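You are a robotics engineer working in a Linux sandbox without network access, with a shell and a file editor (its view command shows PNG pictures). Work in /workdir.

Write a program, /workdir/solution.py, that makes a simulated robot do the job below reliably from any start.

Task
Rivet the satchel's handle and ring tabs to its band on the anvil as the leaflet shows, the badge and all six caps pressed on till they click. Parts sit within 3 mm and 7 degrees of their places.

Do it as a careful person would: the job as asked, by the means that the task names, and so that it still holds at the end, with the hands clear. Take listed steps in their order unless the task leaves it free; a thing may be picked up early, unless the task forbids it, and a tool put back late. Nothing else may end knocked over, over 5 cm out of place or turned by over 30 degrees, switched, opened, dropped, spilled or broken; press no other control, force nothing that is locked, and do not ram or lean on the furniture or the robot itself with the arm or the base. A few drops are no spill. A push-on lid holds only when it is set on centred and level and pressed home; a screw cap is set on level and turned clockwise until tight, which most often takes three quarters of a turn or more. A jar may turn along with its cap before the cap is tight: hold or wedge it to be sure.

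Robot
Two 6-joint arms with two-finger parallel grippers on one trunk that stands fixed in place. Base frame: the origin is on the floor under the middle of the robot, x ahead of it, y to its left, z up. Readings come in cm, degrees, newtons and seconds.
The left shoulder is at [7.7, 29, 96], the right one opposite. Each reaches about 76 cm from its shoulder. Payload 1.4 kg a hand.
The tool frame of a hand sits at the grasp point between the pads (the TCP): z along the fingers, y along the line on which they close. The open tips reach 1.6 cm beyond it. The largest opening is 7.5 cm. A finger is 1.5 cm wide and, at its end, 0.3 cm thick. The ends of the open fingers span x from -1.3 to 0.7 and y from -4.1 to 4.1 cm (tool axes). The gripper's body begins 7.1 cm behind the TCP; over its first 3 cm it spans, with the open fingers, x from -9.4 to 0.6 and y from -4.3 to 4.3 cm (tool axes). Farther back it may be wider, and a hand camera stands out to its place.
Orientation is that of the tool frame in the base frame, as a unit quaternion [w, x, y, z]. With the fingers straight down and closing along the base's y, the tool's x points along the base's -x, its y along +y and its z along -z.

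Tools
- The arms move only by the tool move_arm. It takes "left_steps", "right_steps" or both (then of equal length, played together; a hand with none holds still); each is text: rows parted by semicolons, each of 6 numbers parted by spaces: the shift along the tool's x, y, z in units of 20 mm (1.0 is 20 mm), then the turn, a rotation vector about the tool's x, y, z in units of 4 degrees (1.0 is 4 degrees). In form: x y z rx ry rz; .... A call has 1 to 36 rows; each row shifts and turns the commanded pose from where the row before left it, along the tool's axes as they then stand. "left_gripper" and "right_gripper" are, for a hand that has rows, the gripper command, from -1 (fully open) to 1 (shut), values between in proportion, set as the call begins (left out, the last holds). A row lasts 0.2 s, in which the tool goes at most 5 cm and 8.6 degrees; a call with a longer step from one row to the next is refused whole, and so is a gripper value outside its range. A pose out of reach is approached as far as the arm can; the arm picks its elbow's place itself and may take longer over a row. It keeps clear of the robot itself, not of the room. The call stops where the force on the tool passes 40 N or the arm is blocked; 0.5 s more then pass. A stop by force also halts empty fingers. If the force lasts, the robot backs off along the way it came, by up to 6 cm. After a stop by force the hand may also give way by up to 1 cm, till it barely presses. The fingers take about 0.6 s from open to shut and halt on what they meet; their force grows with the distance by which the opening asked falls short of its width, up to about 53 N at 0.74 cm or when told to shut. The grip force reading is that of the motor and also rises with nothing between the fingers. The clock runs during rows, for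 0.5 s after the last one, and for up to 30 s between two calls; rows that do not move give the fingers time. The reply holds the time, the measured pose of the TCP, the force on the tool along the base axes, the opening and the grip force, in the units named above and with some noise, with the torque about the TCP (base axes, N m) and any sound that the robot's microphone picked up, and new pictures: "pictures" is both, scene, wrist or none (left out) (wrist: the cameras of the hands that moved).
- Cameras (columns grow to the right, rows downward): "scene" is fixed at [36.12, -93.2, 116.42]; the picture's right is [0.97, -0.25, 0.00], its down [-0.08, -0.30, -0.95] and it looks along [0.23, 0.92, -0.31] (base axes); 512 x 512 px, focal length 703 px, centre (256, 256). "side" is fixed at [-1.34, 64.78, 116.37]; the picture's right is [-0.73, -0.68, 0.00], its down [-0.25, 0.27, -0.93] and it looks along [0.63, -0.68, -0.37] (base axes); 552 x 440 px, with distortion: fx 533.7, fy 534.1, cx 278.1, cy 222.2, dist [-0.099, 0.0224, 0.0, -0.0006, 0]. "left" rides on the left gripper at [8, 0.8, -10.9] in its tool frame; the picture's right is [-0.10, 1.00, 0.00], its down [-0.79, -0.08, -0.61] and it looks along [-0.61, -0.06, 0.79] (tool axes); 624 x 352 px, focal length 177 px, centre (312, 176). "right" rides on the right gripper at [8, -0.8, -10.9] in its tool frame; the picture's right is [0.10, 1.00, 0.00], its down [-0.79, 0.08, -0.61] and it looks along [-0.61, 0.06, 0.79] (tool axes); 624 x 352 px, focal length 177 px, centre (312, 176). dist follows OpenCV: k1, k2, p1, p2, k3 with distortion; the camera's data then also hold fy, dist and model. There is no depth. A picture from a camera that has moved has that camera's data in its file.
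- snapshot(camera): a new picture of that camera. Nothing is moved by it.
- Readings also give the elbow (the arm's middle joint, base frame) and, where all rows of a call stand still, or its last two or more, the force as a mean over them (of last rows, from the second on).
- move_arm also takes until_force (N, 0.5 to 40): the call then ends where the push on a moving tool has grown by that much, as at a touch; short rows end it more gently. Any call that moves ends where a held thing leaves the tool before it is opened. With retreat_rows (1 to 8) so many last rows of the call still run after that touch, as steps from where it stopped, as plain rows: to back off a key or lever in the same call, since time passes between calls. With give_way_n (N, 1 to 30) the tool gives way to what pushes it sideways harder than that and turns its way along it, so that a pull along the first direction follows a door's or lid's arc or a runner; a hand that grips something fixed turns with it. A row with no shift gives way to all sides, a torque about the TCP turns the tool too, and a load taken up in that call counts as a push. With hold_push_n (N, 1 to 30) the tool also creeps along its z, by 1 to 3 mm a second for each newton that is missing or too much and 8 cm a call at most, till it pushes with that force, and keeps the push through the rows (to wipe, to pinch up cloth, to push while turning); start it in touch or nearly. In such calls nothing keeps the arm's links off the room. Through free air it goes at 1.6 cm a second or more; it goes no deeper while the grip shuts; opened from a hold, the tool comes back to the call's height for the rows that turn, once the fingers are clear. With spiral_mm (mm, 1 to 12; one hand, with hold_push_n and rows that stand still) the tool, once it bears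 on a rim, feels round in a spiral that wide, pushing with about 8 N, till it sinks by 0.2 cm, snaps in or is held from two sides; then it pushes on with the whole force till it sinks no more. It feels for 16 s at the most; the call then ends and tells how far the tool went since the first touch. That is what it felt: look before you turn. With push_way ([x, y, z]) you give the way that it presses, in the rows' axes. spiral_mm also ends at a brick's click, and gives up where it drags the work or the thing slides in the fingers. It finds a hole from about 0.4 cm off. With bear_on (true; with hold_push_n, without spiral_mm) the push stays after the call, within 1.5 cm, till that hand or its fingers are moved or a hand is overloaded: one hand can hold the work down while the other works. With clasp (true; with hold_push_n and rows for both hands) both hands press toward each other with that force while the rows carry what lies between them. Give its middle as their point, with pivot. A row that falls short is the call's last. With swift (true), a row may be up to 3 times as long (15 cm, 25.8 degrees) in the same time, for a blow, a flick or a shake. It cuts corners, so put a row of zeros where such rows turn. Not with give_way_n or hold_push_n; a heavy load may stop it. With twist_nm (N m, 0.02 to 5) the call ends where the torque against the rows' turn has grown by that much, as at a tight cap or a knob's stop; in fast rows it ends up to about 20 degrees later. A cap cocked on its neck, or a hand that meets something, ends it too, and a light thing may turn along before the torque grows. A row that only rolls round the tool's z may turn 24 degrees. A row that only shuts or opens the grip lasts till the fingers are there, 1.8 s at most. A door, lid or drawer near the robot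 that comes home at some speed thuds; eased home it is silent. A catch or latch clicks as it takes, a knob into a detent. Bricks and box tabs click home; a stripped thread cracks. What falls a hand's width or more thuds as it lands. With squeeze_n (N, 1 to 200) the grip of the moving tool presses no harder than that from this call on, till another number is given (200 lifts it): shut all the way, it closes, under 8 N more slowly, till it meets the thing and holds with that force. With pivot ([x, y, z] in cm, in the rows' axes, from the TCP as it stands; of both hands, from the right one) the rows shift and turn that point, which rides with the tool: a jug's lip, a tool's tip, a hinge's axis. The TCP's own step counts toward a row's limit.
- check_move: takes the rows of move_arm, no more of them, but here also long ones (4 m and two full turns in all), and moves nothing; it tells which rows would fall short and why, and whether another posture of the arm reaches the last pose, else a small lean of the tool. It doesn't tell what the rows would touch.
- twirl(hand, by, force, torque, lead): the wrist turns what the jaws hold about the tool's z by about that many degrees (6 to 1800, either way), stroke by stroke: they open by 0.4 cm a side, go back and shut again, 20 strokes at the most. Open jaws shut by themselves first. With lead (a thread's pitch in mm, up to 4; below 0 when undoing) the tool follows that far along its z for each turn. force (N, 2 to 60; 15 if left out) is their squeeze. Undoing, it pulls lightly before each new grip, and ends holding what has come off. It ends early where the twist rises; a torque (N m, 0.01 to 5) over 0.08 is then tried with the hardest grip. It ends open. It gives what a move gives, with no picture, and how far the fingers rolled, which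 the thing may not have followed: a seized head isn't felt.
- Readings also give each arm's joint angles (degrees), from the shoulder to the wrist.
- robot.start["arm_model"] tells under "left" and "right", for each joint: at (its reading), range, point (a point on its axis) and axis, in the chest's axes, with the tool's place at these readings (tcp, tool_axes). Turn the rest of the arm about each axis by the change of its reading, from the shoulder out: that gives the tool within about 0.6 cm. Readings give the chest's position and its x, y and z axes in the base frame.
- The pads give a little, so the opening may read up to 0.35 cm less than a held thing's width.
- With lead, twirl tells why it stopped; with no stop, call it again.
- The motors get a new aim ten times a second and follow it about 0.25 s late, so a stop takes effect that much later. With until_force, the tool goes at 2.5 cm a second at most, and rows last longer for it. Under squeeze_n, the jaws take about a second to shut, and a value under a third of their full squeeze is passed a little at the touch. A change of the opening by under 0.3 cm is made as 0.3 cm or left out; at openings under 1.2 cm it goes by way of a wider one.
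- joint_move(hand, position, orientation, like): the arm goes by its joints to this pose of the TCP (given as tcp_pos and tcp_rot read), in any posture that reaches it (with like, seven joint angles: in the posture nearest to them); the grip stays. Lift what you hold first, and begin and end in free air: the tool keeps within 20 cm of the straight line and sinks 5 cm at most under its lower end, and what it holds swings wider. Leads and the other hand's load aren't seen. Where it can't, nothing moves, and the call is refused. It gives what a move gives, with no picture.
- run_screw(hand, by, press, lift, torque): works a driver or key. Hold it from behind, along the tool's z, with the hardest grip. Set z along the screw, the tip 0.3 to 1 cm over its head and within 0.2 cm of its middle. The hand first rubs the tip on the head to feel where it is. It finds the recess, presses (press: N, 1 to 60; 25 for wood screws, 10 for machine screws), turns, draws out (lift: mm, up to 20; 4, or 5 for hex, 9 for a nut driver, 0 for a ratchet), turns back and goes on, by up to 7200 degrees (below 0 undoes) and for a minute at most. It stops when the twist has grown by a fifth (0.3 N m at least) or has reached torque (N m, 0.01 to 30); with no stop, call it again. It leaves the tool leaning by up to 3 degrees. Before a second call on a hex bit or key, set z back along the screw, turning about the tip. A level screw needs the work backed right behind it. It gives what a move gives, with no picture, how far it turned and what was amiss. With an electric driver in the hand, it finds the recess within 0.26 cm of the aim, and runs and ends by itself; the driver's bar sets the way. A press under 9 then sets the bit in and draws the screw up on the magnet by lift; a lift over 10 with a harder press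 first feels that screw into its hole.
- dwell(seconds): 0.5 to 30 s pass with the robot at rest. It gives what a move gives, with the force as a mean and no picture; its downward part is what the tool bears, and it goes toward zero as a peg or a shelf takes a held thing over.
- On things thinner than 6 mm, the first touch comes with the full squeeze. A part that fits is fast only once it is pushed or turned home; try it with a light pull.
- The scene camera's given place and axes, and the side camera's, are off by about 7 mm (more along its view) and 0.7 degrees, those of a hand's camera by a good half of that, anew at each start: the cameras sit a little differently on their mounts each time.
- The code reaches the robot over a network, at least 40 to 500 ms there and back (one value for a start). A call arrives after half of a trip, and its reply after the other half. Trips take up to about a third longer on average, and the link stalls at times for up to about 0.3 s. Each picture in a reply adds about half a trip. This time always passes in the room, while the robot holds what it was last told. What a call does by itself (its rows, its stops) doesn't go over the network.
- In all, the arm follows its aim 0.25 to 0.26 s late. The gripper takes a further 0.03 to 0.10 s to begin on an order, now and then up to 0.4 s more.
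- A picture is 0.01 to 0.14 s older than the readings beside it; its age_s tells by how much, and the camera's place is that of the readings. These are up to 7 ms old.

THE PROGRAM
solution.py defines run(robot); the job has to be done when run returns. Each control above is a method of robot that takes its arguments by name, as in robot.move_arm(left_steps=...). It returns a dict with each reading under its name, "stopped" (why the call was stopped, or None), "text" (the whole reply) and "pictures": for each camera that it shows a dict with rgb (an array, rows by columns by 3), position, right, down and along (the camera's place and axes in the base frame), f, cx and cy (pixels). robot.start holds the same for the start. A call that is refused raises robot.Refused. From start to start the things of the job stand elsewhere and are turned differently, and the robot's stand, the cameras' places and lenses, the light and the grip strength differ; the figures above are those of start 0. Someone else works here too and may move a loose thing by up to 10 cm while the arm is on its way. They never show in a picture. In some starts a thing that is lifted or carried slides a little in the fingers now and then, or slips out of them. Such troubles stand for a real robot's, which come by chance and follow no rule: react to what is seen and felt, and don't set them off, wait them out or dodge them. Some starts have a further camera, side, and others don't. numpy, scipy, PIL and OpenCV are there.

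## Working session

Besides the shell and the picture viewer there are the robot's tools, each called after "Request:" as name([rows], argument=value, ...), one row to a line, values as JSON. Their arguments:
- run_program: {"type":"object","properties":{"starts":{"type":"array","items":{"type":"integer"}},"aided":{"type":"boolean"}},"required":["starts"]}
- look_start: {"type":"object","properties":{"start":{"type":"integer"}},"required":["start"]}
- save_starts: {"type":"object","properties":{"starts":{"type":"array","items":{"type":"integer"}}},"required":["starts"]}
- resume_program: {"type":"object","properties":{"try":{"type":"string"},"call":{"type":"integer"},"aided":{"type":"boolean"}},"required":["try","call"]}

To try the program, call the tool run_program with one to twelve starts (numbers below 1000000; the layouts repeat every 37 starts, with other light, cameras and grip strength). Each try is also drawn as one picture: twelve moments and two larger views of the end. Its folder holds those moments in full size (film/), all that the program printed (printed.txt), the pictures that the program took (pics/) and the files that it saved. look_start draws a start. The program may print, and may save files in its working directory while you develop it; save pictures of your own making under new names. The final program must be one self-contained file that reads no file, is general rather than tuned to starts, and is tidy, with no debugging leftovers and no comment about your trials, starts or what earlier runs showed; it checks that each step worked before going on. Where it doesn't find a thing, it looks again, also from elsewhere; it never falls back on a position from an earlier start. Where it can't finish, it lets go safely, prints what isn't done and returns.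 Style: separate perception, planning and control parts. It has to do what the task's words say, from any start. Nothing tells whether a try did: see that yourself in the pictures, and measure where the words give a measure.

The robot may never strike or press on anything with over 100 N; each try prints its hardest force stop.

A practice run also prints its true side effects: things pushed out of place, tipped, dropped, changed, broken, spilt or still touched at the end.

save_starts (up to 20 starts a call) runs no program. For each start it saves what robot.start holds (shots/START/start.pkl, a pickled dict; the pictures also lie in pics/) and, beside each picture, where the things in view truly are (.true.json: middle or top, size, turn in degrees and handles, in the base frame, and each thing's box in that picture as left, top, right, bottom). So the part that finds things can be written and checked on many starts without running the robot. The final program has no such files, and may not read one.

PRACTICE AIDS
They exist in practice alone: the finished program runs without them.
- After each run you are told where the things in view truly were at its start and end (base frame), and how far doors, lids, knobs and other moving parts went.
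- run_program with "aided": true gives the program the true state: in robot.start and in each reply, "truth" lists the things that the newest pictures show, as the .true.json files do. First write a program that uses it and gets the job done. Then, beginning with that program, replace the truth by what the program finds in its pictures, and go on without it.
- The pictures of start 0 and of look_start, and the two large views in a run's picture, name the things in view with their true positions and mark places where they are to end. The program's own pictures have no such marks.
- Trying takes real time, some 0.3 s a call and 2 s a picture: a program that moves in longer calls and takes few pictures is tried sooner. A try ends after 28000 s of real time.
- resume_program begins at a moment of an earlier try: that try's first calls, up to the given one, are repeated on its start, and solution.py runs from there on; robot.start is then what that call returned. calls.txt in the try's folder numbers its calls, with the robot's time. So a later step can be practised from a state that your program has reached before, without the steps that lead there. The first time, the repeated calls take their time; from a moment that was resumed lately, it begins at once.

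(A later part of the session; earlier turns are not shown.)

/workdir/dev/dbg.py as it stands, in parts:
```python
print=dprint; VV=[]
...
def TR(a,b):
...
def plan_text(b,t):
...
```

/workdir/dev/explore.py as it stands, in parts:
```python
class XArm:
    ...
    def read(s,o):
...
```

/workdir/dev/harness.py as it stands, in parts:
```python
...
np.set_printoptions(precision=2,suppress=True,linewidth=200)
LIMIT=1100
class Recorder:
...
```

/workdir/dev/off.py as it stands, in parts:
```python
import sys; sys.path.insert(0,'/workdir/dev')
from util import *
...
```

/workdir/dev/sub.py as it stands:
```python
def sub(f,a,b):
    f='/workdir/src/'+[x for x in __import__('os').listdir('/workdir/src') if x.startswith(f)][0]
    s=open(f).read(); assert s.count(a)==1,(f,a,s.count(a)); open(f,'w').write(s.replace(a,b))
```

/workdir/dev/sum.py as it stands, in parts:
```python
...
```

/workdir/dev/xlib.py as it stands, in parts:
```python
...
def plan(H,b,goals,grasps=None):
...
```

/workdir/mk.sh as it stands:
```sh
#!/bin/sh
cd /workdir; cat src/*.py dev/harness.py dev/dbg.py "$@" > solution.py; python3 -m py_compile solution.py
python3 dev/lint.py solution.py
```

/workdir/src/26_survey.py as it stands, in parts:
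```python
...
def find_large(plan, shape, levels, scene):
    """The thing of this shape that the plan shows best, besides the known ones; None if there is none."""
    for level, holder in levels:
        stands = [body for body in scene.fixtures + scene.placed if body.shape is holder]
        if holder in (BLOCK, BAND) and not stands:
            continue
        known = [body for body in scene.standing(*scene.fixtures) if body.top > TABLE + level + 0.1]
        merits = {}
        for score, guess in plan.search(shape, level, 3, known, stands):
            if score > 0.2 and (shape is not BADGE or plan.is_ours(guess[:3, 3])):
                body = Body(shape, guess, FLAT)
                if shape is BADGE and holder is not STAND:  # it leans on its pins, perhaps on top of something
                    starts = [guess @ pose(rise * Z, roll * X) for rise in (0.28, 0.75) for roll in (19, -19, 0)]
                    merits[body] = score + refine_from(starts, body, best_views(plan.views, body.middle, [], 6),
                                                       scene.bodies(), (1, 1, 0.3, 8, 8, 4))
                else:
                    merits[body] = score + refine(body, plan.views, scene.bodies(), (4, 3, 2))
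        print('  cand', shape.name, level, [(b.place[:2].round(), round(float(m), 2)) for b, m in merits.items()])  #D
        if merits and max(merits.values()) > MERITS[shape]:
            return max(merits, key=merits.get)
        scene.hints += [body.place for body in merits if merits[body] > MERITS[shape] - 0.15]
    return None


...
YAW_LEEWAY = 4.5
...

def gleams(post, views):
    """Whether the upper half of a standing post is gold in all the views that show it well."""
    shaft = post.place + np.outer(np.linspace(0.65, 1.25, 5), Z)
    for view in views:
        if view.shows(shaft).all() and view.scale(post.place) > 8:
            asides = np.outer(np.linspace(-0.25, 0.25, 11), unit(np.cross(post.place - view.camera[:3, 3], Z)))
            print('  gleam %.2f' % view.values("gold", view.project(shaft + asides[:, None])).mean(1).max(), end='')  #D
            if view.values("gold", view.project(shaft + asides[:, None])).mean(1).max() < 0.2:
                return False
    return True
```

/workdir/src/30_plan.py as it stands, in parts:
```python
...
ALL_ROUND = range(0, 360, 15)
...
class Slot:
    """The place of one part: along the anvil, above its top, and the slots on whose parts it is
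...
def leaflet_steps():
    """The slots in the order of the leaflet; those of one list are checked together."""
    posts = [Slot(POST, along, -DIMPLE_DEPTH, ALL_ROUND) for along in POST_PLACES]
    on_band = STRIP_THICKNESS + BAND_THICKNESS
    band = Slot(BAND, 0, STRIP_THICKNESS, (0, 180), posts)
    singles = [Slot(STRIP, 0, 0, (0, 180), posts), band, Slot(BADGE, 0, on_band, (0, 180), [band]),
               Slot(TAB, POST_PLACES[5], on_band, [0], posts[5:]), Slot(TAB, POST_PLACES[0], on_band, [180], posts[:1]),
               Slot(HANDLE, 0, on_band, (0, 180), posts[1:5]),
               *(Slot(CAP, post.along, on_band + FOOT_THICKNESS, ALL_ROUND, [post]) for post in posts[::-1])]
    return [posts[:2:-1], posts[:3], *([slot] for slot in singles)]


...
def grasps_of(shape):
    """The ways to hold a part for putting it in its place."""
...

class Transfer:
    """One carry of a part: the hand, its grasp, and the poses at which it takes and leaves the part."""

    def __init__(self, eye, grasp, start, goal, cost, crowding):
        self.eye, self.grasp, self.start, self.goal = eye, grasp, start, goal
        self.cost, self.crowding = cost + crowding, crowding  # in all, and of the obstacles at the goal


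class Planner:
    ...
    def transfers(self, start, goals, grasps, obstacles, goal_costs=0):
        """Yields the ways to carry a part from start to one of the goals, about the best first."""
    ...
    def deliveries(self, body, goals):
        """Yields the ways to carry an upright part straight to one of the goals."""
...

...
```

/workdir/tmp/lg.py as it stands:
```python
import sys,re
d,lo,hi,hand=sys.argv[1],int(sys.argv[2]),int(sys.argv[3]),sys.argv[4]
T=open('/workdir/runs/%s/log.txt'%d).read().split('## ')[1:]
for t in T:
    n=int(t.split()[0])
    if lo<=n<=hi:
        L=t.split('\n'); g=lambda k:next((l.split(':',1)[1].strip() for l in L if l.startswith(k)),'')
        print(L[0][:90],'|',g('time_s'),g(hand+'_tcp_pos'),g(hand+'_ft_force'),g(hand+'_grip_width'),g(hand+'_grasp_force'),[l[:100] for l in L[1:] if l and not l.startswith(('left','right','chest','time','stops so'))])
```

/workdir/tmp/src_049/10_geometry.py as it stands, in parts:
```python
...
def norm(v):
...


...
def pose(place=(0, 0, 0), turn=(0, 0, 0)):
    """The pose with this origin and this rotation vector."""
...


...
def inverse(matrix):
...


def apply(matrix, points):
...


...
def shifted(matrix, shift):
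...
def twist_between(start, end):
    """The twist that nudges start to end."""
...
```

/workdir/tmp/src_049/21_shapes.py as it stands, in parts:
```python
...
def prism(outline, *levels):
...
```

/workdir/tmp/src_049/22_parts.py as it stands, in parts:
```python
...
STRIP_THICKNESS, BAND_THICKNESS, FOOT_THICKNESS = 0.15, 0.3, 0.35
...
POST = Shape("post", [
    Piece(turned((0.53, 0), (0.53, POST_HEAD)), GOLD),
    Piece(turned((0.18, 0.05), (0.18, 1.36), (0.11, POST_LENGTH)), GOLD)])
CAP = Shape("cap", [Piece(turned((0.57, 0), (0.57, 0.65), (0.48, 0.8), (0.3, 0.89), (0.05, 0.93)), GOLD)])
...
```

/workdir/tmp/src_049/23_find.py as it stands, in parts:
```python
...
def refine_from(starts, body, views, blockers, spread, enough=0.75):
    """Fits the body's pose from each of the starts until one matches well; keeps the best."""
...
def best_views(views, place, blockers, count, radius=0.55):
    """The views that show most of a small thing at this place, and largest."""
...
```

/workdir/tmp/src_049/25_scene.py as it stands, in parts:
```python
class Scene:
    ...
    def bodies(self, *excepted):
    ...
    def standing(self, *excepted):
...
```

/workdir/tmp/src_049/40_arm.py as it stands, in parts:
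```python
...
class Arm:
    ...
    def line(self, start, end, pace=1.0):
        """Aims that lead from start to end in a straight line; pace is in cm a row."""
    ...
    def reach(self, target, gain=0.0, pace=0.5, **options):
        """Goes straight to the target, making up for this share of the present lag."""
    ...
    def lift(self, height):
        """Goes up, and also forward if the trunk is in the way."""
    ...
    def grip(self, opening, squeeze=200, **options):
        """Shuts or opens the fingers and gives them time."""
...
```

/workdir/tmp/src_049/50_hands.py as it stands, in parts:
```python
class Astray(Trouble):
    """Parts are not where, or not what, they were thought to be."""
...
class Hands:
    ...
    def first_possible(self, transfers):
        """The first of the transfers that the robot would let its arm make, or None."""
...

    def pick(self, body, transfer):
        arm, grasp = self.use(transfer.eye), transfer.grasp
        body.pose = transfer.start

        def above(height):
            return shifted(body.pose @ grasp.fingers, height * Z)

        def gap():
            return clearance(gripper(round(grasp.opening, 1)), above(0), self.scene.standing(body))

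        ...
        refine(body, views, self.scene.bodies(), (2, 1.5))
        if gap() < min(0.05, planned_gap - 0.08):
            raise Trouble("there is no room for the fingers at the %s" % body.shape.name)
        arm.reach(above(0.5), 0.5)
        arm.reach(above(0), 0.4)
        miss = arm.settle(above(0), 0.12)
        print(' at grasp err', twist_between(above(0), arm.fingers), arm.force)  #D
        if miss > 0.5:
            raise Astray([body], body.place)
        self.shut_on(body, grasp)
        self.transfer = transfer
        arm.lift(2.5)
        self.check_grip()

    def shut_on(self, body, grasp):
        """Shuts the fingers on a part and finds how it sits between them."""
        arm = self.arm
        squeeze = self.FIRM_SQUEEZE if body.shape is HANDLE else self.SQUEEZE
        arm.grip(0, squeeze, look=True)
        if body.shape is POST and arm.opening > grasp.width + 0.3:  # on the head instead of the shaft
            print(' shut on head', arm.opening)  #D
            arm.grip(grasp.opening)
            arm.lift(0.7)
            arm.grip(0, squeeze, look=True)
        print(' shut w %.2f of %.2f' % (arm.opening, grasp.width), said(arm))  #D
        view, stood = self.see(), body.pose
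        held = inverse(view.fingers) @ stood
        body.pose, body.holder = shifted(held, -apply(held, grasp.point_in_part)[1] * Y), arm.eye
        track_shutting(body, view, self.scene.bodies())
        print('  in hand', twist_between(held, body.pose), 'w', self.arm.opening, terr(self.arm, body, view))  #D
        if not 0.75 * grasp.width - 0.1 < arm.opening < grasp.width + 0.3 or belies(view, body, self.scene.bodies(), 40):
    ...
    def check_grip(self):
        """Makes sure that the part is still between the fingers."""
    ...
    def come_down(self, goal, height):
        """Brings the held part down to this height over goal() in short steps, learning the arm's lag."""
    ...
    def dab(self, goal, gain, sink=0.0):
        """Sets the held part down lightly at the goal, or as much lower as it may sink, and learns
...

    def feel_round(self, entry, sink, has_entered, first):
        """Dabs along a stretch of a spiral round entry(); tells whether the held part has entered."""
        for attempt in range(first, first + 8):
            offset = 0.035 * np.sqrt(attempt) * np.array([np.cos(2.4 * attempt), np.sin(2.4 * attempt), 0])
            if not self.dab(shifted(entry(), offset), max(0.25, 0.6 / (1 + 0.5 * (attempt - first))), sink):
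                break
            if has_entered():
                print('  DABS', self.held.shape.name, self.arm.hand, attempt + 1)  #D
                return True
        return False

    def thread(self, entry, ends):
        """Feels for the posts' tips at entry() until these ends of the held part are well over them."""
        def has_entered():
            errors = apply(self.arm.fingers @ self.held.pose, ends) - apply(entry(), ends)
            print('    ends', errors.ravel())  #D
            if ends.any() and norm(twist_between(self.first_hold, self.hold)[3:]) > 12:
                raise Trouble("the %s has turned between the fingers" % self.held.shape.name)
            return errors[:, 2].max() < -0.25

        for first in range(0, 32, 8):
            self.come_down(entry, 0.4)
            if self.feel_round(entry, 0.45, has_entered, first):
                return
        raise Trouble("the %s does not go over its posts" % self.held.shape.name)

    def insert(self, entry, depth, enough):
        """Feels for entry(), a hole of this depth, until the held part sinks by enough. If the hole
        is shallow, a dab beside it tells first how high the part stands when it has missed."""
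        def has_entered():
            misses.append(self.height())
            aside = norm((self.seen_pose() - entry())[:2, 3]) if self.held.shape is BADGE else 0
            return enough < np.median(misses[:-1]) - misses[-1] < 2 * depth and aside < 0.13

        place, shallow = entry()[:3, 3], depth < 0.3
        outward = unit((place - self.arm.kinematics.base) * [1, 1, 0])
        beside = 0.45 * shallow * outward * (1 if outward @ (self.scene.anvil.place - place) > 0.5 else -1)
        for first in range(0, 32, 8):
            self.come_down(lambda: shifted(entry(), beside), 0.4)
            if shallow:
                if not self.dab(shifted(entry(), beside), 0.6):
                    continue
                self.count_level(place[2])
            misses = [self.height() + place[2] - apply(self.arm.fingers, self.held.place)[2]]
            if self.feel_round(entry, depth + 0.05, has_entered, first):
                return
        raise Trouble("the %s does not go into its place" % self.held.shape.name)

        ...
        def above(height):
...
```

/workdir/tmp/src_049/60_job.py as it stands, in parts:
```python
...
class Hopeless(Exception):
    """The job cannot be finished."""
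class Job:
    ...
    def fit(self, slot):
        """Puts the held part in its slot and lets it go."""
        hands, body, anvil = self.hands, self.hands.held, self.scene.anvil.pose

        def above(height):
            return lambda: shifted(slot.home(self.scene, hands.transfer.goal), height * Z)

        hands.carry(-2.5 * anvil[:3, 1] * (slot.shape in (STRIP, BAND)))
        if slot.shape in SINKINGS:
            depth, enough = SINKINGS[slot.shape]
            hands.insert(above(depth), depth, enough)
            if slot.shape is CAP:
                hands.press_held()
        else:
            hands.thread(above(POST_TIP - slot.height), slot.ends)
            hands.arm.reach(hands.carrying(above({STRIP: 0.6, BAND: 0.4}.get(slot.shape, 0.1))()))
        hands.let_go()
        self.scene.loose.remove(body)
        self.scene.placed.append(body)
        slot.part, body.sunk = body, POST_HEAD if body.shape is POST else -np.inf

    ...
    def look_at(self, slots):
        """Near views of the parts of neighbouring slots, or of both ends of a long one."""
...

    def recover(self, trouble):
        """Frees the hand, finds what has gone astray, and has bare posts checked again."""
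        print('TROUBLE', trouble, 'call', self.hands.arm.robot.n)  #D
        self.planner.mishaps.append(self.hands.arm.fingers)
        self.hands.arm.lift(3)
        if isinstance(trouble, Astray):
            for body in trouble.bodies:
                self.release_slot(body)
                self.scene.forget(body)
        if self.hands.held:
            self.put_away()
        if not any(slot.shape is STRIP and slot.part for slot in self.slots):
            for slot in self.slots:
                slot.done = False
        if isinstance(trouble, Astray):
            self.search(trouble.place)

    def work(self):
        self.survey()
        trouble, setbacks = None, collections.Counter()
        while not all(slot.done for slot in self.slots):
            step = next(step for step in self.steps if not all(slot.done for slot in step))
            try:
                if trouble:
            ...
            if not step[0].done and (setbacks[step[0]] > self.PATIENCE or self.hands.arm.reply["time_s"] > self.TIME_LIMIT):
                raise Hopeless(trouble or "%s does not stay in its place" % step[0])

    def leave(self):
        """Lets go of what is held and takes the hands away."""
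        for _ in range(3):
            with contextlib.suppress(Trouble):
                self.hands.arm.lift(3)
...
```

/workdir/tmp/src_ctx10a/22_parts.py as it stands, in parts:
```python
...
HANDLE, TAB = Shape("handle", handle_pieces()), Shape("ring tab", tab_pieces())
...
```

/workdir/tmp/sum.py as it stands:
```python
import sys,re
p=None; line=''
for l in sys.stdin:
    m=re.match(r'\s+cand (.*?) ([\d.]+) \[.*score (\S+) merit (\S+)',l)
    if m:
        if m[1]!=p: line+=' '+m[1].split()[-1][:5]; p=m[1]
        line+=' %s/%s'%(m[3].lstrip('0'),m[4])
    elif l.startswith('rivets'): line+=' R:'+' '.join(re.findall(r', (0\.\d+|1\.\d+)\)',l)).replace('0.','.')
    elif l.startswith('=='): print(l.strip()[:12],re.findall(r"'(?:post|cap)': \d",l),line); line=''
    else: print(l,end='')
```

View /workdir/tmp/a.png

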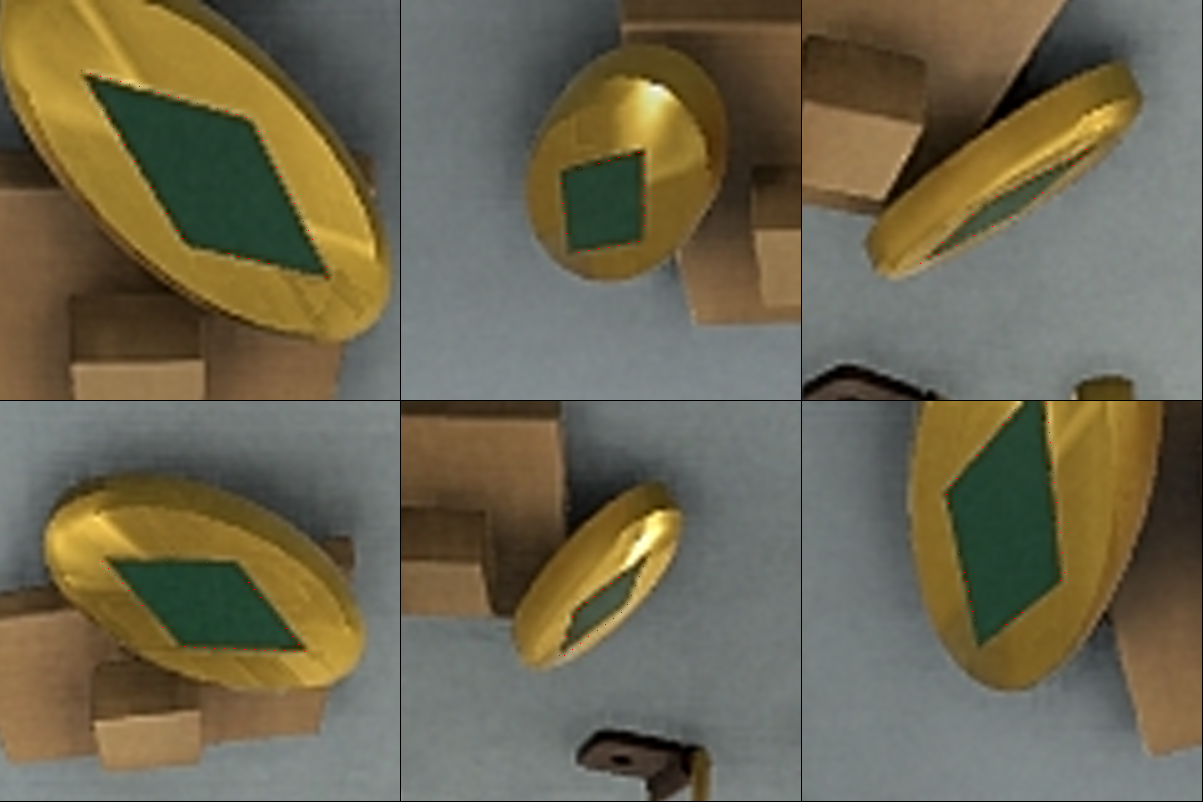

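```bash
cd /workdir && cat > tmp/ed2.py <<'E'
import sys; sys.path.insert(0,'/workdir/dev')
from sub import sub
sub('26','''                    merits[body] = score + refine_from(starts, body, best_views(plan.views, body.middle, [], 6),
                                                       scene.bodies(), (1, 1, 0.3, 8, 8, 4))
''','''                    views = best_views(plan.views, body.middle, [], 6) or plan.views
                    merits[body] = score + refine_from(starts, body, views, scene.bodies(), (1, 1, 0.3, 8, 8, 4))
''')
# coverage search
sub('30','''class Transfer:
''','''def likeliest(tried):
    """Where a hole most likely is, from where it seemed to be, after dabs at these offsets have missed it."""
    offsets = prism(list(itertools.product(np.linspace(-0.4, 0.4, 41), repeat=2)), 0)
    odds = (1 + (norm(offsets) / 0.12) ** 2) ** -2
    for offset in tried:
        odds *= 1 - 0.7 * np.exp(-(norm((offsets - offset)[:, :2]) / 0.085) ** 2)
    return offsets[odds.argmax()]


class Transfer:
''')
sub('50','''    def feel_round(self, entry, sink, has_entered, first):
        """Dabs along a stretch of a spiral round entry(); tells whether the held part has entered."""
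        for attempt in range(first, first + 8):
            offset = 0.035 * np.sqrt(attempt) * np.array([np.cos(2.4 * attempt), np.sin(2.4 * attempt), 0])
            if not self.dab(shifted(entry(), offset), max(0.25, 0.6 / (1 + 0.5 * (attempt - first))), sink):
                break
            if has_entered():
                print('  DABS', self.held.shape.name, self.arm.hand, attempt + 1)  #D
                return True
        return False
''','''    def offsets(self, goal, points):
        """How far these points of the held part are from their places at the goal."""
        return apply(self.arm.fingers @ self.held.pose, points) - apply(goal, points)

    def feel_round(self, entry, ends, sink, has_entered, tried):
        """Dabs round entry() some times, and notes where; tells whether the held part has entered."""
        for attempt in range(8):
            if not self.dab(shifted(entry(), likeliest(tried)), max(0.25, 0.6 / (1 + 0.5 * attempt)), sink):
                break
            if has_entered():
                print('  DABS', self.held.shape.name, self.arm.hand, self.offsets(entry(), ends)[0], len(tried) + 1)  #D
                return True
            tried.append(max(self.offsets(entry(), ends), key=norm))
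            print('    tried', tried[-1])  #D
        return False
''')
sub('50','''            errors = apply(self.arm.fingers @ self.held.pose, ends) - apply(entry(), ends)
            print('    ends', errors.ravel())  #D
''','''            print('    ends', self.offsets(entry(), ends).ravel())  #D
''')
sub('50','''            return errors[:, 2].max() < -0.25

        for first in range(0, 32, 8):
            self.come_down(entry, 0.4)
            if self.feel_round(entry, 0.45, has_entered, first):
''','''            return self.offsets(entry(), ends)[:, 2].max() < -0.25

        tried = []
        for _ in range(4):
            self.come_down(entry, 0.4)
            if self.feel_round(entry, ends, 0.45, has_entered, tried):
''')
sub('50','''    def insert(self, entry, depth, enough):''','''    def insert(self, entry, ends, depth, enough):''')
sub('50','''        for first in range(0, 32, 8):
            self.come_down(lambda: shifted(entry(), beside), 0.4)
''','''        # A post comes down a little beyond where it is seen, the more so the more the hand is tilted.
        beyond = (0.06 * outward + 0.17 * self.arm.fingers[:3, 2] * [1, 1, 0]) * (self.held.shape is POST)
        tried = []
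        for _ in range(4):
            self.come_down(lambda: shifted(entry(), beside), 0.4)
''')
sub('50','''            if self.feel_round(entry, depth + 0.05, has_entered, first):''',
'''            if self.feel_round(lambda: shifted(entry(), -beyond), ends, depth + 0.05, has_entered, tried):''')
sub('60','hands.insert(above(depth), depth, enough)','hands.insert(above(depth), slot.ends, depth, enough)')
# caps on the tabs first
sub('30','''               *(Slot(CAP, post.along, on_band + FOOT_THICKNESS, ALL_ROUND, [post]) for post in posts[::-1])]''',
'''               *(Slot(CAP, post.along, on_band + FOOT_THICKNESS, ALL_ROUND, [post]) for post in [posts[5], *posts[:5]])]''')
# approach / turn
sub('50','''    def pick(self, body, transfer):
        arm, grasp''','''    def approach(self, body, transfer):
        """Brings the open fingers round a part."""
        arm, grasp''')
sub('50','''            raise Astray([body], body.place)
        self.shut_on(body, grasp)
        self.transfer = transfer
        arm.lift(2.5)
        self.check_grip()
''','''            raise Astray([body], body.place)

    def pick(self, body, transfer):
        self.approach(body, transfer)
        self.shut_on(body, transfer.grasp)
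        self.transfer = transfer
        self.arm.lift(2.5)
        self.check_grip()

    def swivel(self, body, transfer):
        """Turns a part that is fast at its origin until it is turned as the transfer's goal is."""
        self.approach(body, transfer)
        arm, start = self.arm, body.pose
        turn = twist_between(start, transfer.goal)[5]
        arm.grip(0, self.SQUEEZE)
        print('  swivel', turn, arm.opening)  #D
        fingers = inverse(start) @ arm.fingers
        for share in (0.5, 1):
            arm.reach(start @ pose(turn=share * turn * Z) @ fingers, rest=3)
            print('  turned', twist_between(start @ fingers, arm.fingers), arm.force, TR(arm, body))  #D
        arm.grip(transfer.grasp.opening)
''')
sub('26','''def gleams(post''','''def measure_swivel(body, home, views, blockers):
    """Fits the pose of a part that is fast at the origin of its home, and returns how far it is turned from that."""
    starts = [home @ pose(turn=yaw * Z) for yaw in (0, -10, 10, -20, 20, -32, 32, -45, 45)]
    body.match = refine_from(starts, body, views, blockers, (0.1, 0.1, 0.1, 2, 2, 5), 0.8)  #D
    refine_from(starts, body, views, blockers, (0.1, 0.1, 0.1, 2, 2, 5), 0.8)
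    return abs(twist_between(home, body.pose)[5])


def gleams(post''')
sub('60','''    def recover(self, trouble):''','''    def straighten(self, slot):
        """Turns a riveted ring tab back into line if it has been pushed round; tells whether it is in line."""
        tab, home = slot.part, slot.home(self.scene, slot.part.pose)
        for attempt in range(5):
            with contextlib.suppress(Trouble):
                self.hands.arm.lift(3)
                turn = measure_swivel(tab, home, self.look_at([slot]), self.scene.bodies())
                print(' SWIVEL', str(slot)[4:25], 'q %.2f' % tab.match, twist_between(home, tab.pose), TR(self.hands.arm, tab), 'call', self.hands.arm.robot.n)  #D
                if turn < YAW_LEEWAY + 0.5 * attempt:
                    return True
                for transfer in filter(None, [attempt < 4 and self.hands.first_possible(self.planner.deliveries(tab, [home]))]):
                    print('PLAN swivel', plan_text(tab, transfer))  #D
                    self.hands.swivel(tab, transfer)
        return False

    def recover(self, trouble):''')
sub('60','''                raise Hopeless(trouble or "%s does not stay in its place" % step[0])
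''','''                raise Hopeless(trouble or "%s does not stay in its place" % step[0])
        for slot in self.slots:
            if slot.shape is TAB:
                DEV_TURN(self, slot)  #D
                slot.done = self.straighten(slot)
''')
E
python3 tmp/ed2.py && cat >> dev/dbg.py <<'E'

def DEV_TURN(job,slot):
    if not _os.path.exists('/workdir/tmp/TURN'): return
    tab=slot.part; home=slot.home(job.scene,tab.pose)
    try:
        measure_swivel(tab,home,job.look_at([slot]),job.scene.bodies()); print('DEVTURN before',twist_between(home,tab.pose),TR(job.hands.arm,tab))
        g=[x for x in grasps_of(TAB) if (x.width<1)==(slot.along>0)]
        t=job.hands.first_possible(job.planner.transfers(tab.pose,[home@pose(turn=16*Z)],g,job.scene.standing(tab)))
        print('PLAN devturn',plan_text(tab,t)); job.hands.swivel(tab,t)
    except Exception: print(_tb.format_exc())
E
touch tmp/TURN; sed -i 's/^LIMIT=1100/LIMIT=1400/' dev/harness.py; ./mk.sh; python3 - <<'E'
exec(open('/workdir/dev/off.py').read())
T=[]
for i in range(32): T.append(likeliest(T))
print(np.round(norm(np.array(T)),2))
E
```

```text
[0.   0.06 0.07 0.08 0.08 0.12 0.12 0.12 0.14 0.16 0.16 0.16 0.17 0.18 0.04 0.18 0.2  0.19 0.21 0.22 0.23 0.22 0.06 0.23 0.24 0.23 0.08 0.27 0.27 0.26 0.08 0.27]
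```

Request:
run_program(starts=[60,61,63,64], aided=true)

```text
start 60: the program ran to its end; ended at 4217 s after 1085 calls; force stops 1, the hardest at 40 N; side effects: none; picture: runs/050_start60/film.png
truly, at the start (base frame, cm): stiffening strip middle [40.0, 36.3, 76.1], turned -22.0 degrees; leather band middle [37.5, 30.1, 76.2], turned -22.0 degrees; rivet post middle [39.6, 9.0, 75.6], turned -97.0 degrees; rivet post middle [35.2, 12.4, 74.8], turned 92.0 degrees; rivet post middle [53.3, -22.0, 74.8], turned -32.0 degrees; rivet post middle [36.7, -22.1, 76.0], turned 162.0 degrees; rivet post middle [61.2, -3.5, 74.8], turned 81.0 degrees; rivet post middle [34.4, -8.7, 74.8], turned -138.0 degrees; leather handle middle [54.5, 11.3, 76.7], turned -42.0 degrees; ring tab middle [25.6, -11.0, 75.5], turned -20.0 degrees; ring tab middle [57.1, -8.5, 75.5], turned -114.0 degrees; rivet cap middle [53.1, -13.6, 74.5], turned -93.0 degrees; rivet cap middle [28.1, -5.5, 74.5], turned 120.0 degrees; rivet cap middle [24.1, -16.6, 74.5], turned 111.0 degrees; rivet cap middle [53.0, -17.0, 74.5], turned -6.0 degrees; rivet cap middle [35.7, 0.5, 74.5], turned -38.0 degrees
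truly, at the end (base frame, cm): stiffening strip middle [42.6, 4.0, 76.7], turned -90.0 degrees; leather band middle [42.6, 4.1, 76.9], turned -90.0 degrees; rivet post middle [42.6, 11.5, 77.2], turned -45.0 degrees; rivet post middle [42.6, 16.1, 77.2], turned -171.0 degrees; rivet post middle [42.5, -5.6, 77.2], turned 137.0 degrees; rivet post middle [42.5, -8.1, 77.2], turned -106.0 degrees; rivet post middle [42.6, -3.5, 77.2], turned 166.0 degrees; rivet post middle [42.6, 13.6, 77.2], turned 46.0 degrees; leather handle middle [54.5, 11.3, 76.7], turned -42.0 degrees; ring tab middle [25.6, -11.0, 75.5], turned -20.0 degrees; ring tab middle [57.1, -8.5, 75.5], turned -114.0 degrees; rivet cap middle [48.3, -5.4, 74.5], turned -64.0 degrees; rivet cap middle [28.1, -5.5, 74.5], turned 120.0 degrees; rivet cap middle [24.1, -16.6, 74.5], turned 111.0 degrees; rivet cap middle [53.0, -17.0, 74.5], turned -6.0 degrees; rivet cap middle [35.7, 0.5, 74.5], turned -38.0 degrees

start 61: the program ran to its end; ended at 2714 s after 885 calls; force stops 1, the hardest at 40 N; side effects: none; picture: runs/050_start61/film.png
truly, at the start (base frame, cm): stiffening strip middle [35.7, 36.9, 76.1], turned -10.0 degrees; leather band middle [34.4, 30.3, 76.2], turned -10.0 degrees; rivet post middle [54.1, 7.4, 74.8], turned -152.0 degrees; rivet post middle [38.8, -8.8, 74.8], turned 179.0 degrees; rivet post middle [43.9, -18.7, 74.8], turned 12.0 degrees; rivet post middle [35.7, -1.3, 75.6], turned 135.0 degrees; rivet post middle [30.5, 4.2, 74.8], turned -92.0 degrees; rivet post middle [49.5, -14.4, 74.8], turned 159.0 degrees; leather handle middle [46.8, 8.7, 76.7], turned -81.0 degrees; ring tab middle [39.7, 46.3, 75.5], turned -29.0 degrees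; ring tab middle [20.6, 19.0, 75.5], turned -177.0 degrees; rivet cap middle [56.1, 1.1, 74.5], turned -172.0 degrees; rivet cap middle [35.4, -4.7, 75.3], turned 28.0 degrees; rivet cap middle [45.4, -5.5, 74.5], turned -144.0 degrees; rivet cap middle [31.8, 15.4, 74.5], turned -84.0 degrees; rivet cap middle [21.1, -0.9, 74.5], turned 170.0 degrees
truly, at the end (base frame, cm): stiffening strip middle [44.1, 19.0, 74.6], turned -93.0 degrees; leather band middle [44.0, 18.9, 74.8], turned -93.0 degrees; rivet post middle [44.5, 28.5, 75.4], turned -48.0 degrees; rivet post middle [43.6, 9.3, 74.9], turned -137.0 degrees; rivet post middle [44.4, 26.4, 75.3], turned 101.0 degrees; rivet post middle [44.7, 31.1, 75.4], turned -3.0 degrees; rivet post middle [43.5, 6.8, 74.8], turned -107.0 degrees; leather handle middle [44.5, 18.8, 77.6], turned -92.0 degrees; ring tab middle [44.5, 30.9, 76.8], turned -166.0 degrees; ring tab middle [44.1, 6.4, 76.2], turned -42.0 degrees; rivet cap middle [44.5, 26.4, 76.1], turned -98.0 degrees; rivet cap middle [44.8, 31.1, 76.2], turned 173.0 degrees; rivet cap middle [43.6, 6.8, 75.6], turned -54.0 degrees; rivet cap middle [43.8, 9.3, 75.7], turned -101.0 degrees; rivet cap middle [44.6, 28.5, 76.2], turned 68.0 degrees; rivet cap middle [43.9, 11.4, 75.7], turned 118.0 degrees

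start 63: the program ran to its end; ended at 1781 s after 639 calls; force stops 0; side effects: none; picture: runs/050_start63/film.png
truly, at the start (base frame, cm): stiffening strip middle [45.9, 37.3, 76.1], turned 4.0 degrees; leather band middle [46.3, 30.6, 76.2], turned 4.0 degrees; rivet post middle [32.3, 16.7, 74.8], turned -4.0 degrees; rivet post middle [30.1, -9.5, 74.8], turned 93.0 degrees; rivet post middle [27.1, -19.3, 74.8], turned 52.0 degrees; rivet post middle [30.1, 2.4, 74.8], turned -158.0 degrees; leather handle middle [59.3, 9.5, 76.7], turned -90.0 degrees; ring tab middle [38.6, 18.1, 75.5], turned 4.0 degrees; ring tab middle [40.1, 8.6, 75.5], turned -63.0 degrees; rivet cap middle [30.8, -19.6, 74.5], turned 125.0 degrees; rivet cap middle [56.3, -6.4, 74.5], turned 67.0 degrees; rivet cap middle [41.0, -4.3, 74.5], turned 144.0 degrees; rivet cap middle [27.0, -0.9, 74.5], turned 73.0 degrees; rivet cap middle [51.2, -8.2, 74.5], turned -122.0 degrees; rivet cap middle [44.7, 8.9, 75.3], turned 39.0 degrees; oval badge middle [36.3, -0.4, 75.6], turned -81.0 degrees
truly, at the end (base frame, cm): stiffening strip middle [47.5, 8.8, 76.7], turned -89.0 degrees; leather band middle [47.5, 8.8, 76.9], turned -89.0 degrees; rivet post middle [47.4, 16.4, 77.2], turned 103.0 degrees; rivet post middle [47.4, 21.0, 77.2], turned -77.0 degrees; leather handle middle [47.5, 8.9, 79.7], turned -90.0 degrees; ring tab middle [47.5, 21.4, 78.6], turned 91.0 degrees; ring tab middle [47.6, -3.8, 78.6], turned -89.0 degrees; rivet cap middle [47.6, 1.4, 78.0], turned 141.0 degrees; rivet cap middle [47.4, 16.4, 78.0], turned 23.0 degrees; rivet cap middle [47.6, -3.2, 78.0], turned -156.0 degrees; rivet cap middle [47.4, 21.0, 78.0],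 turned 42.0 degrees; rivet cap middle [47.4, 18.5, 78.0], turned -108.0 degrees; rivet cap middle [47.6, -0.7, 78.0], turned 53.0 degrees; oval badge middle [47.5, 8.8, 77.2], turned -90.0 degrees; thumb nut middle [38.5, 51.0, 75.1], turned -90.0 degrees; thumb nut middle [38.5, 57.0, 75.1], turned -90.0 degrees

start 64: the program ran to its end; ended at 2460 s after 798 calls; force stops 0; side effects: none; picture: runs/050_start64/film.png
truly, at the start (base frame, cm): stiffening strip middle [54.9, 21.3, 76.1], turned -3.0 degrees; leather band middle [54.6, 14.6, 76.2], turned -3.0 degrees; rivet post middle [63.2, -20.2, 74.8], turned 151.0 degrees; rivet post middle [42.9, -12.8, 74.8], turned 49.0 degrees; rivet post middle [54.6, -32.6, 76.0], turned -150.0 degrees; rivet post middle [39.9, -5.6, 74.8], turned -161.0 degrees; rivet post middle [38.3, -1.8, 74.8], turned -131.0 degrees; rivet post middle [49.3, -20.3, 74.8], turned 14.0 degrees; leather handle middle [72.9, -7.4, 76.7], turned -108.0 degrees; ring tab middle [40.0, -17.1, 75.5], turned -157.0 degrees; ring tab middle [40.7, -29.6, 75.5], turned -36.0 degrees; rivet cap middle [63.9, -11.0, 74.5], turned -56.0 degrees; rivet cap middle [46.5, -17.2, 74.5], turned 133.0 degrees; rivet cap middle [40.7, -24.6, 74.5], turned 160.0 degrees; rivet cap middle [67.1, -33.2, 74.5], turned -122.0 degrees; rivet cap middle [38.8, -36.4, 74.5], turned -132.0 degrees
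truly, at the end (base frame, cm): stiffening strip middle [57.5, -6.1, 76.7], turned -90.0 degrees; leather band middle [57.5, -6.0, 76.9], turned -90.0 degrees; rivet post middle [57.4, -13.5, 77.2], turned 124.0 degrees; rivet post middle [57.5, 3.6, 77.2], turned 57.0 degrees; rivet post middle [57.4, 1.5, 77.2], turned -167.0 degrees; rivet post middle [57.6, 6.0, 77.2], turned -170.0 degrees; rivet post middle [57.5, -18.1, 77.2], turned -70.0 degrees; leather handle middle [57.5, -6.0, 79.7], turned -90.0 degrees; ring tab middle [57.6, 6.5, 78.6], turned 90.0 degrees; ring tab middle [57.6, -18.6, 78.6], turned -90.0 degrees; rivet cap middle [57.5, 3.6, 78.0], turned -115.0 degrees; rivet cap middle [57.6, 6.0, 78.0], turned 131.0 degrees; rivet cap middle [57.5, -18.1, 78.0], turned -37.0 degrees; rivet cap middle [57.4, 1.5, 78.0], turned -60.0 degrees; rivet cap middle [57.4, -13.5, 78.0], turned -146.0 degrees; rivet cap middle [57.4, -15.6, 78.0], turned 19.0 degrees
```

```bash
cd /workdir && python3 dev/sum.py 050; for r in 61 63 64; do echo == $r; grep -n "DEVTURN\|SWIVEL\|swivel\|turned \|devturn\|Traceback" runs/050_start$r/dev.txt | cut -c1-220; done
```

```text
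== start60 steps 3 call 355 real 1153 | relays 0 lost 0 refused 0 | dabs p1 p2 p6 p6 p4 p1 s5 b6 b2 | snaps 
    a badge astray@380; no badge can be taken up@559; no badge can be taken up@651; no badge can be taken up@737; no badge can be taken up@824; no badge can be taken up@911; no badge can be taken up@997
    Stopped: no badge can be taken up.
== start61 steps 13 call 797 real 2779 | relays 2 lost 0 refused 0 | dabs p1 p1 p2 p2 p2 p3 s4 b1 b1 r1 r4 h1 c1 c3 c2 c1 c7 c1 c1 c1 c1 | snaps tipb29 cNO39 c25 c20 c20 c25 cNO39 c20 cNO36 c25
    the cap does not snap on@513; a cap astray@566; the cap does not snap on@682; the cap does not snap on@748
== start63 steps 13 call 583 real 1917 | relays 1 lost 0 refused 0 | dabs p1 p2 p1 p2 p2 p2 s4 b4 b1 r1 r1 h1 c9 c1 c1 c1 c1 c1 | snaps tipb25 c33 c25 c20 c25 c20 c20
== start64 steps 13 call 702 real 2399 | relays 3 lost 0 refused 0 | dabs p8 p4 p2 p2 p3 p5 s5 b9 b2 r1 r2 h1 c1 c6 c2 c1 c1 c1 | snaps tipb25 c20 c33 c29 c29 c20 c20
    a post astray@207
== 61
471:DEVTURN before [-0.02  0.07 -0.02  0.05  0.01  0.64] T [37.4, 21.7, 78.6] y90 t0
472:PLAN devturn ring tab [37.6 21.  77. ]->[37.6 20.9 77.1] left cost 0.0 tilt 5->5 az 0->16 at [ 1.6 -0.1  1.7]
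476:  swivel 16.072436805819663 0.3
477:  turned [-0.14 -0.24 -0.05 -0.01 -0.13  7.48] [ 0.62 -0.18  0.46] T [37.4, 21.5, 78.6] y97 t0
478:  turned [-0.37 -0.29 -0.03  0.09 -0.16 15.45] [ 0.58 -0.06  0.8 ] T [37.3, 21.5, 78.6] y105 t0
479: SWIVEL ring tab at 12.1 cm f q 0.70 [ 0.02 -0.05 -0.03  0.54  0.53 16.64] T [37.3, 21.5, 78.6] y106 t0 call 825
480:PLAN swivel ring tab [37.6 20.9 77. ]->[37.6 20.9 77.1] left cost 0.0 tilt 5->5 az 16->-0 at [ 1.6 -0.1  1.7]
484:  swivel -15.309743173694411 0.3
485:  turned [ 0.15  0.26 -0.02  0.07  0.09 -7.18] [-0.16 -0.24  1.31] T [37.3, 21.7, 78.6] y98 t1
486:  turned [  0.39   0.29  -0.02  -0.08   0.24 -14.65] [-0.63  0.04  0.96] T [37.4, 21.8, 78.6] y91 t1
487: SWIVEL ring tab at 12.1 cm f q 0.71 [-0.02  0.15 -0.02  0.02  0.13  0.83] T [37.4, 21.7, 78.6] y91 t0 call 845
488:DEVTURN before [-0.51 -0.    0.03  0.02 -1.12 -0.22] T [37.5, -3.6, 78.6] y-90 t0
489:PLAN devturn ring tab [37.6 -3.3 77.1]->[38.1 -3.3 77.1] right cost 1.0 tilt 5->5 az 89->106 at [1.2 0.  0.5]
493:  swivel 14.935457957787593 2.93
494:  turned [ 0.24  0.02 -0.    0.07  0.23  7.23] [0.57 0.89 1.29] T [37.6, -3.6, 78.6] y-85 t0
495:  turned [ 0.53 -0.02 -0.   -0.25  0.2  14.59] [-0.49 -0.2   0.21] T [37.7, -3.6, 78.6] y-77 t0
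497: SWIVEL ring tab at -12.1 cm  q 0.06 [ 0.03 -0.03  0.1  -0.31  1.47 21.57] T [44.1, 6.4, 76.2] y-42 t9 call 872
498:PLAN swivel ring tab [38.1 -3.4 77.1]->[38.1 -3.4 77.1] right cost 0.0 tilt 4->5 az 21->-0 at [1.6 0.1 1.7]
501: SWIVEL ring tab at -12.1 cm  q 0.09 [ 0.    0.12 -0.07  1.27  1.97 -1.55] T [44.1, 6.4, 76.2] y-42 t9 call 883
== 63
380:DEVTURN before [-0.01 -0.19 -0.04  0.51 -0.29 -1.92] T [47.7, 21.6, 78.6] y88 t0
381:PLAN devturn ring tab [47.5 21.  77. ]->[47.5 21.2 77.1] left cost 0.0 tilt 5->5 az -2->16 at [ 1.6 -0.1  1.7]
385:  swivel 17.771745429748325 0.32
386:  turned [-0.29 -0.12 -0.    0.31  0.06  5.59] [0.52 0.46 1.  ] T [47.4, 21.5, 78.6] y91 t0
387:  turned [-0.37 -0.17  0.01  0.58 -0.7  12.97] [2.14 0.46 1.71] T [47.4, 21.5, 78.6] y91 t1
388: SWIVEL ring tab at 12.1 cm f q 0.43 [ -0.04   0.02  -0.11   5.85 -13.59   1.92] T [47.5, 21.5, 78.6] y91 t0 call 611
389:DEVTURN before [ 0.07 -0.03 -0.01 -0.58  0.63  1.21] T [47.6, -3.8, 78.6] y-88 t0
390:PLAN devturn ring tab [47.4 -3.4 77. ]->[47.3 -3.4 77.1] right cost 1.5 tilt 19->20 az 91->106 at [1.3 0.  0.7]
394:  swivel 16.794312482030538 2.91
395:  turned [ 0.12  0.03 -0.06  0.11  0.53  7.15] [-2.3  -0.5   0.05] T [47.7, -3.7, 78.6] y-89 t1
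396:  turned [ 0.16  0.19 -0.03  0.34  0.93 16.23] [-2.71 -0.46  0.36] T [47.7, -3.8, 78.6] y-89 t1
397: SWIVEL ring tab at -12.1 cm  q 0.84 [ 0.1  -0.05  0.01  0.03 -0.29  0.4 ] T [47.6, -3.8, 78.6] y-89 t0 call 637
== 64
472:DEVTURN before [-0.08 -0.19 -0.03  0.01  0.01  0.94] T [57.4, 6.7, 78.6] y91 t0
473:PLAN devturn ring tab [56.5  6.4 77. ]->[56.5  6.5 77.1] left cost 1.1 tilt 35->35 az 1->16 at [ 1.6 -0.1  1.8]
477:  swivel 15.400242345202532 0.35
478:  turned [-0.18 -0.14 -0.03 -0.03 -0.19  7.59] [-1.81  1.32  0.37] T [57.3, 6.7, 78.6] y98 t1
479:  turned [-0.36 -0.23 -0.02 -0.21 -0.09 15.22] [-1.42  0.85  0.24] T [57.3, 6.7, 78.6] y106 t1
480: SWIVEL ring tab at 12.1 cm f q 0.74 [ 0.08 -0.24 -0.03  0.02 -0.33 16.22] T [57.3, 6.6, 78.6] y106 t0 call 727
481:PLAN swivel ring tab [56.6  6.3 77. ]->[56.5  6.6 77.1] left cost 1.3 tilt 30->30 az 16->0 at [ 1.6 -0.1  1.8]
485:  swivel -15.60823830475121 0.35
486:  turned [ 0.28 -0.   -0.07  0.21 -0.17 -7.54] [ 0.56 -0.79  0.62] T [57.6, 6.6, 78.6] y98 t0
487:  turned [  0.5    0.11  -0.07   0.32  -0.35 -15.45] [ 0.29 -0.25  0.96] T [57.6, 6.6, 78.6] y90 t0
488: SWIVEL ring tab at 12.1 cm f q 0.71 [ 0.23 -0.39 -0.06  0.76  1.07  0.61] T [57.6, 6.4, 78.6] y90 t0 call 745
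489:DEVTURN before [-0.23  0.    0.02 -0.16 -1.2  -1.65] T [57.3, -18.7, 78.6] y-91 t0
490:PLAN devturn ring tab [ 56.6 -18.2  77.1]->[ 56.8 -18.2  77.1] right cost 7.9 tilt 10->10 az -91->-74 at [1.9 0.  0.6]
494:  swivel 17.027748695733916 2.9
495:  turned [ 0.24  0.05  0.04 -0.09  0.08  8.3 ] [-2.45 -0.33 -0.59] T [57.5, -18.6, 78.6] y-82 t0
496:  turned [ 0.52  0.12  0.03 -0.16  0.08 16.8 ] [-1.88 -0.13  0.02] T [57.6, -18.6, 78.6] y-74 t0
497: SWIVEL ring tab at -12.1 cm  q 0.79 [-0.1   0.09  0.02  0.3   0.67 15.46] T [57.6, -18.6, 78.6] y-74 t0 call 776
498:PLAN swivel ring tab [ 56.7 -18.1  77.1]->[ 56.8 -18.2  77.1] right cost 0.4 tilt 19->20 az 16->0 at [1.6 0.1 1.7]
502:  swivel -16.662089971344002 0.35
503:  turned [-0.16 -0.09  0.    0.1   0.08 -7.96] [0.88 0.1  1.64] T [57.7, -18.7, 78.6] y-81 t1
504:  turned [ -0.37  -0.09  -0.01   0.27   0.19 -16.39] [1.24 0.35 2.3 ] T [57.6, -18.7, 78.6] y-89 t1
505: SWIVEL ring tab at -12.1 cm  q 0.77 [ 0.04  0.11  0.01  0.   -0.18  0.26] T [57.6, -18.6, 78.6] y-90 t0 call 796
```

```bash
cd /workdir && python3 tmp/lg.py 050_start61 856 874 right | cut -c1-260; sed -n 488,505p runs/050_start61/dev.txt | cut -c1-200
```

```text
856 move_arm {}  | 2612.9 [37.32, -4.46, 80.86] [0.7, -0.8, 0.2] 4.41 0.0 []
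857 move_arm {'pictures': 'wrist'}  | 2614.6 [37.39, -4.56, 80.18] [-0.3, 0.2, 1.3] 4.41 0.0 []
858 move_arm {}  | 2616.7 [37.31, -4.59, 79.48] [-0.2, 0.3, 0.6] 4.41 0.0 []
859 move_arm {}  | 2618.3 [37.34, -4.56, 78.93] [0.3, -1.0, -0.3] 4.41 0.0 []
860 move_arm {'squeeze_n': 30, 'right_gripper': 1.0}  | 2621.3 [37.32, -4.54, 78.87] [0.1, 0.7, 0.1] 2.93 27.7 []
861 move_arm {}  | 2622.9 [37.59, -4.59, 78.87] [0.6, 1.0, 1.2] 2.93 28.2 []
862 move_arm {}  | 2624.5 [37.79, -4.56, 78.87] [-1.1, 0.5, -0.5] 2.93 26.9 []
863 move_arm {'squeeze_n': 200, 'right_gripper': -0.17333333333333334}  | 2626.8 [38.81, -4.23, 79.87] [-0.1, 0.2, 0.7] 4.41 0.1 ['heard: pop, thud', 'stopped in row 4 (right hand): the force on the tool passed its limit at 40 N (the readings are from']
864 move_arm {}  | 2629.4 [38.06, -4.77, 81.51] [0.3, -0.5, 0.5] 4.41 0.0 []
865 check_move {}  |      ['every row is in reach']
866 move_arm {}  | 2631.1 [38.17, -4.64, 84.37] [1.2, 0.9, -0.7] 4.41 0.0 []
867 move_arm {'right_gripper': -0.33333333333333326, 'pictures': 'wrist'}  | 2638.3 [42.38, -6.33, 80.12] [0.8, 0.0, -0.5] 5.02 0.1 []
868 check_move {}  |      ['every row is in reach']
869 move_arm {'right_gripper': -0.33333333333333326}  | 2647.1 [32.2, 0.66, 81.42] [-0.4, -0.2, 1.2] 5.02 0.0 []
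870 move_arm {'right_gripper': -0.33333333333333326, 'pictures': 'wrist'}  | 2648.5 [32.13, 0.54, 80.16] [-0.9, -0.4, -0.3] 5.02 0.1 []
871 check_move {}  |      ['every row is in reach']
872 move_arm {'right_gripper': -0.33333333333333326, 'pictures': 'wrist'}  | 2655.7 [40.97, 0.96, 79.85] [0.6, 0.1, -0.2] 5.02 0.1 []
873 check_move {}  |      ['every row is in reach']
874 move_arm {}  | 2666.8 [40.98, 0.85, 83.89] [1.0, 0.9, -1.7] 5.02 0.0 []
DEVTURN before [-0.51 -0.    0.03  0.02 -1.12 -0.22] T [37.5, -3.6, 78.6] y-90 t0
PLAN devturn ring tab [37.6 -3.3 77.1]->[38.1 -3.3 77.1] right cost 1.0 tilt 5->5 az 89->106 at [1.2 0.  0.5]
 seen [ 0.02 -0.07  0.    0.   -0.    0.89] [0.75, 0.75, 0.72, 0.72] T [37.5, -3.6, 78.6] y-90 t0
  belies 60 0.75
 at grasp err [-0.02 -0.07 -0.03  0.01 -0.07 -0.04] [-0.51 -0.22  0.51]
  swivel 14.935457957787593 2.93
  turned [ 0.24  0.02 -0.    0.07  0.23  7.23] [0.57 0.89 1.29] T [37.6, -3.6, 78.6] y-85 t0
  turned [ 0.53 -0.02 -0.   -0.25  0.2  14.59] [-0.49 -0.2   0.21] T [37.7, -3.6, 78.6] y-77 t0
    HEARD heard: pop, thud call 863
 SWIVEL ring tab at -12.1 cm  q 0.06 [ 0.03 -0.03  0.1  -0.31  1.47 21.57] T [44.1, 6.4, 76.2] y-42 t9 call 872
PLAN swivel ring tab [38.1 -3.4 77.1]->[38.1 -3.4 77.1] right cost 0.0 tilt 4->5 az 21->-0 at [1.6 0.1 1.7]
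 seen [-0.11  0.03 -0.    0.   -0.   -1.27] [0.25, 0.24, 0.29, 0.09] T [44.1, 6.4, 76.2] y-42 t9
  belies 53 0.25
 SWIVEL ring tab at -12.1 cm  q 0.09 [ 0.    0.12 -0.07  1.27  1.97 -1.55] T [44.1, 6.4, 76.2] y-42 t9 call 883
```

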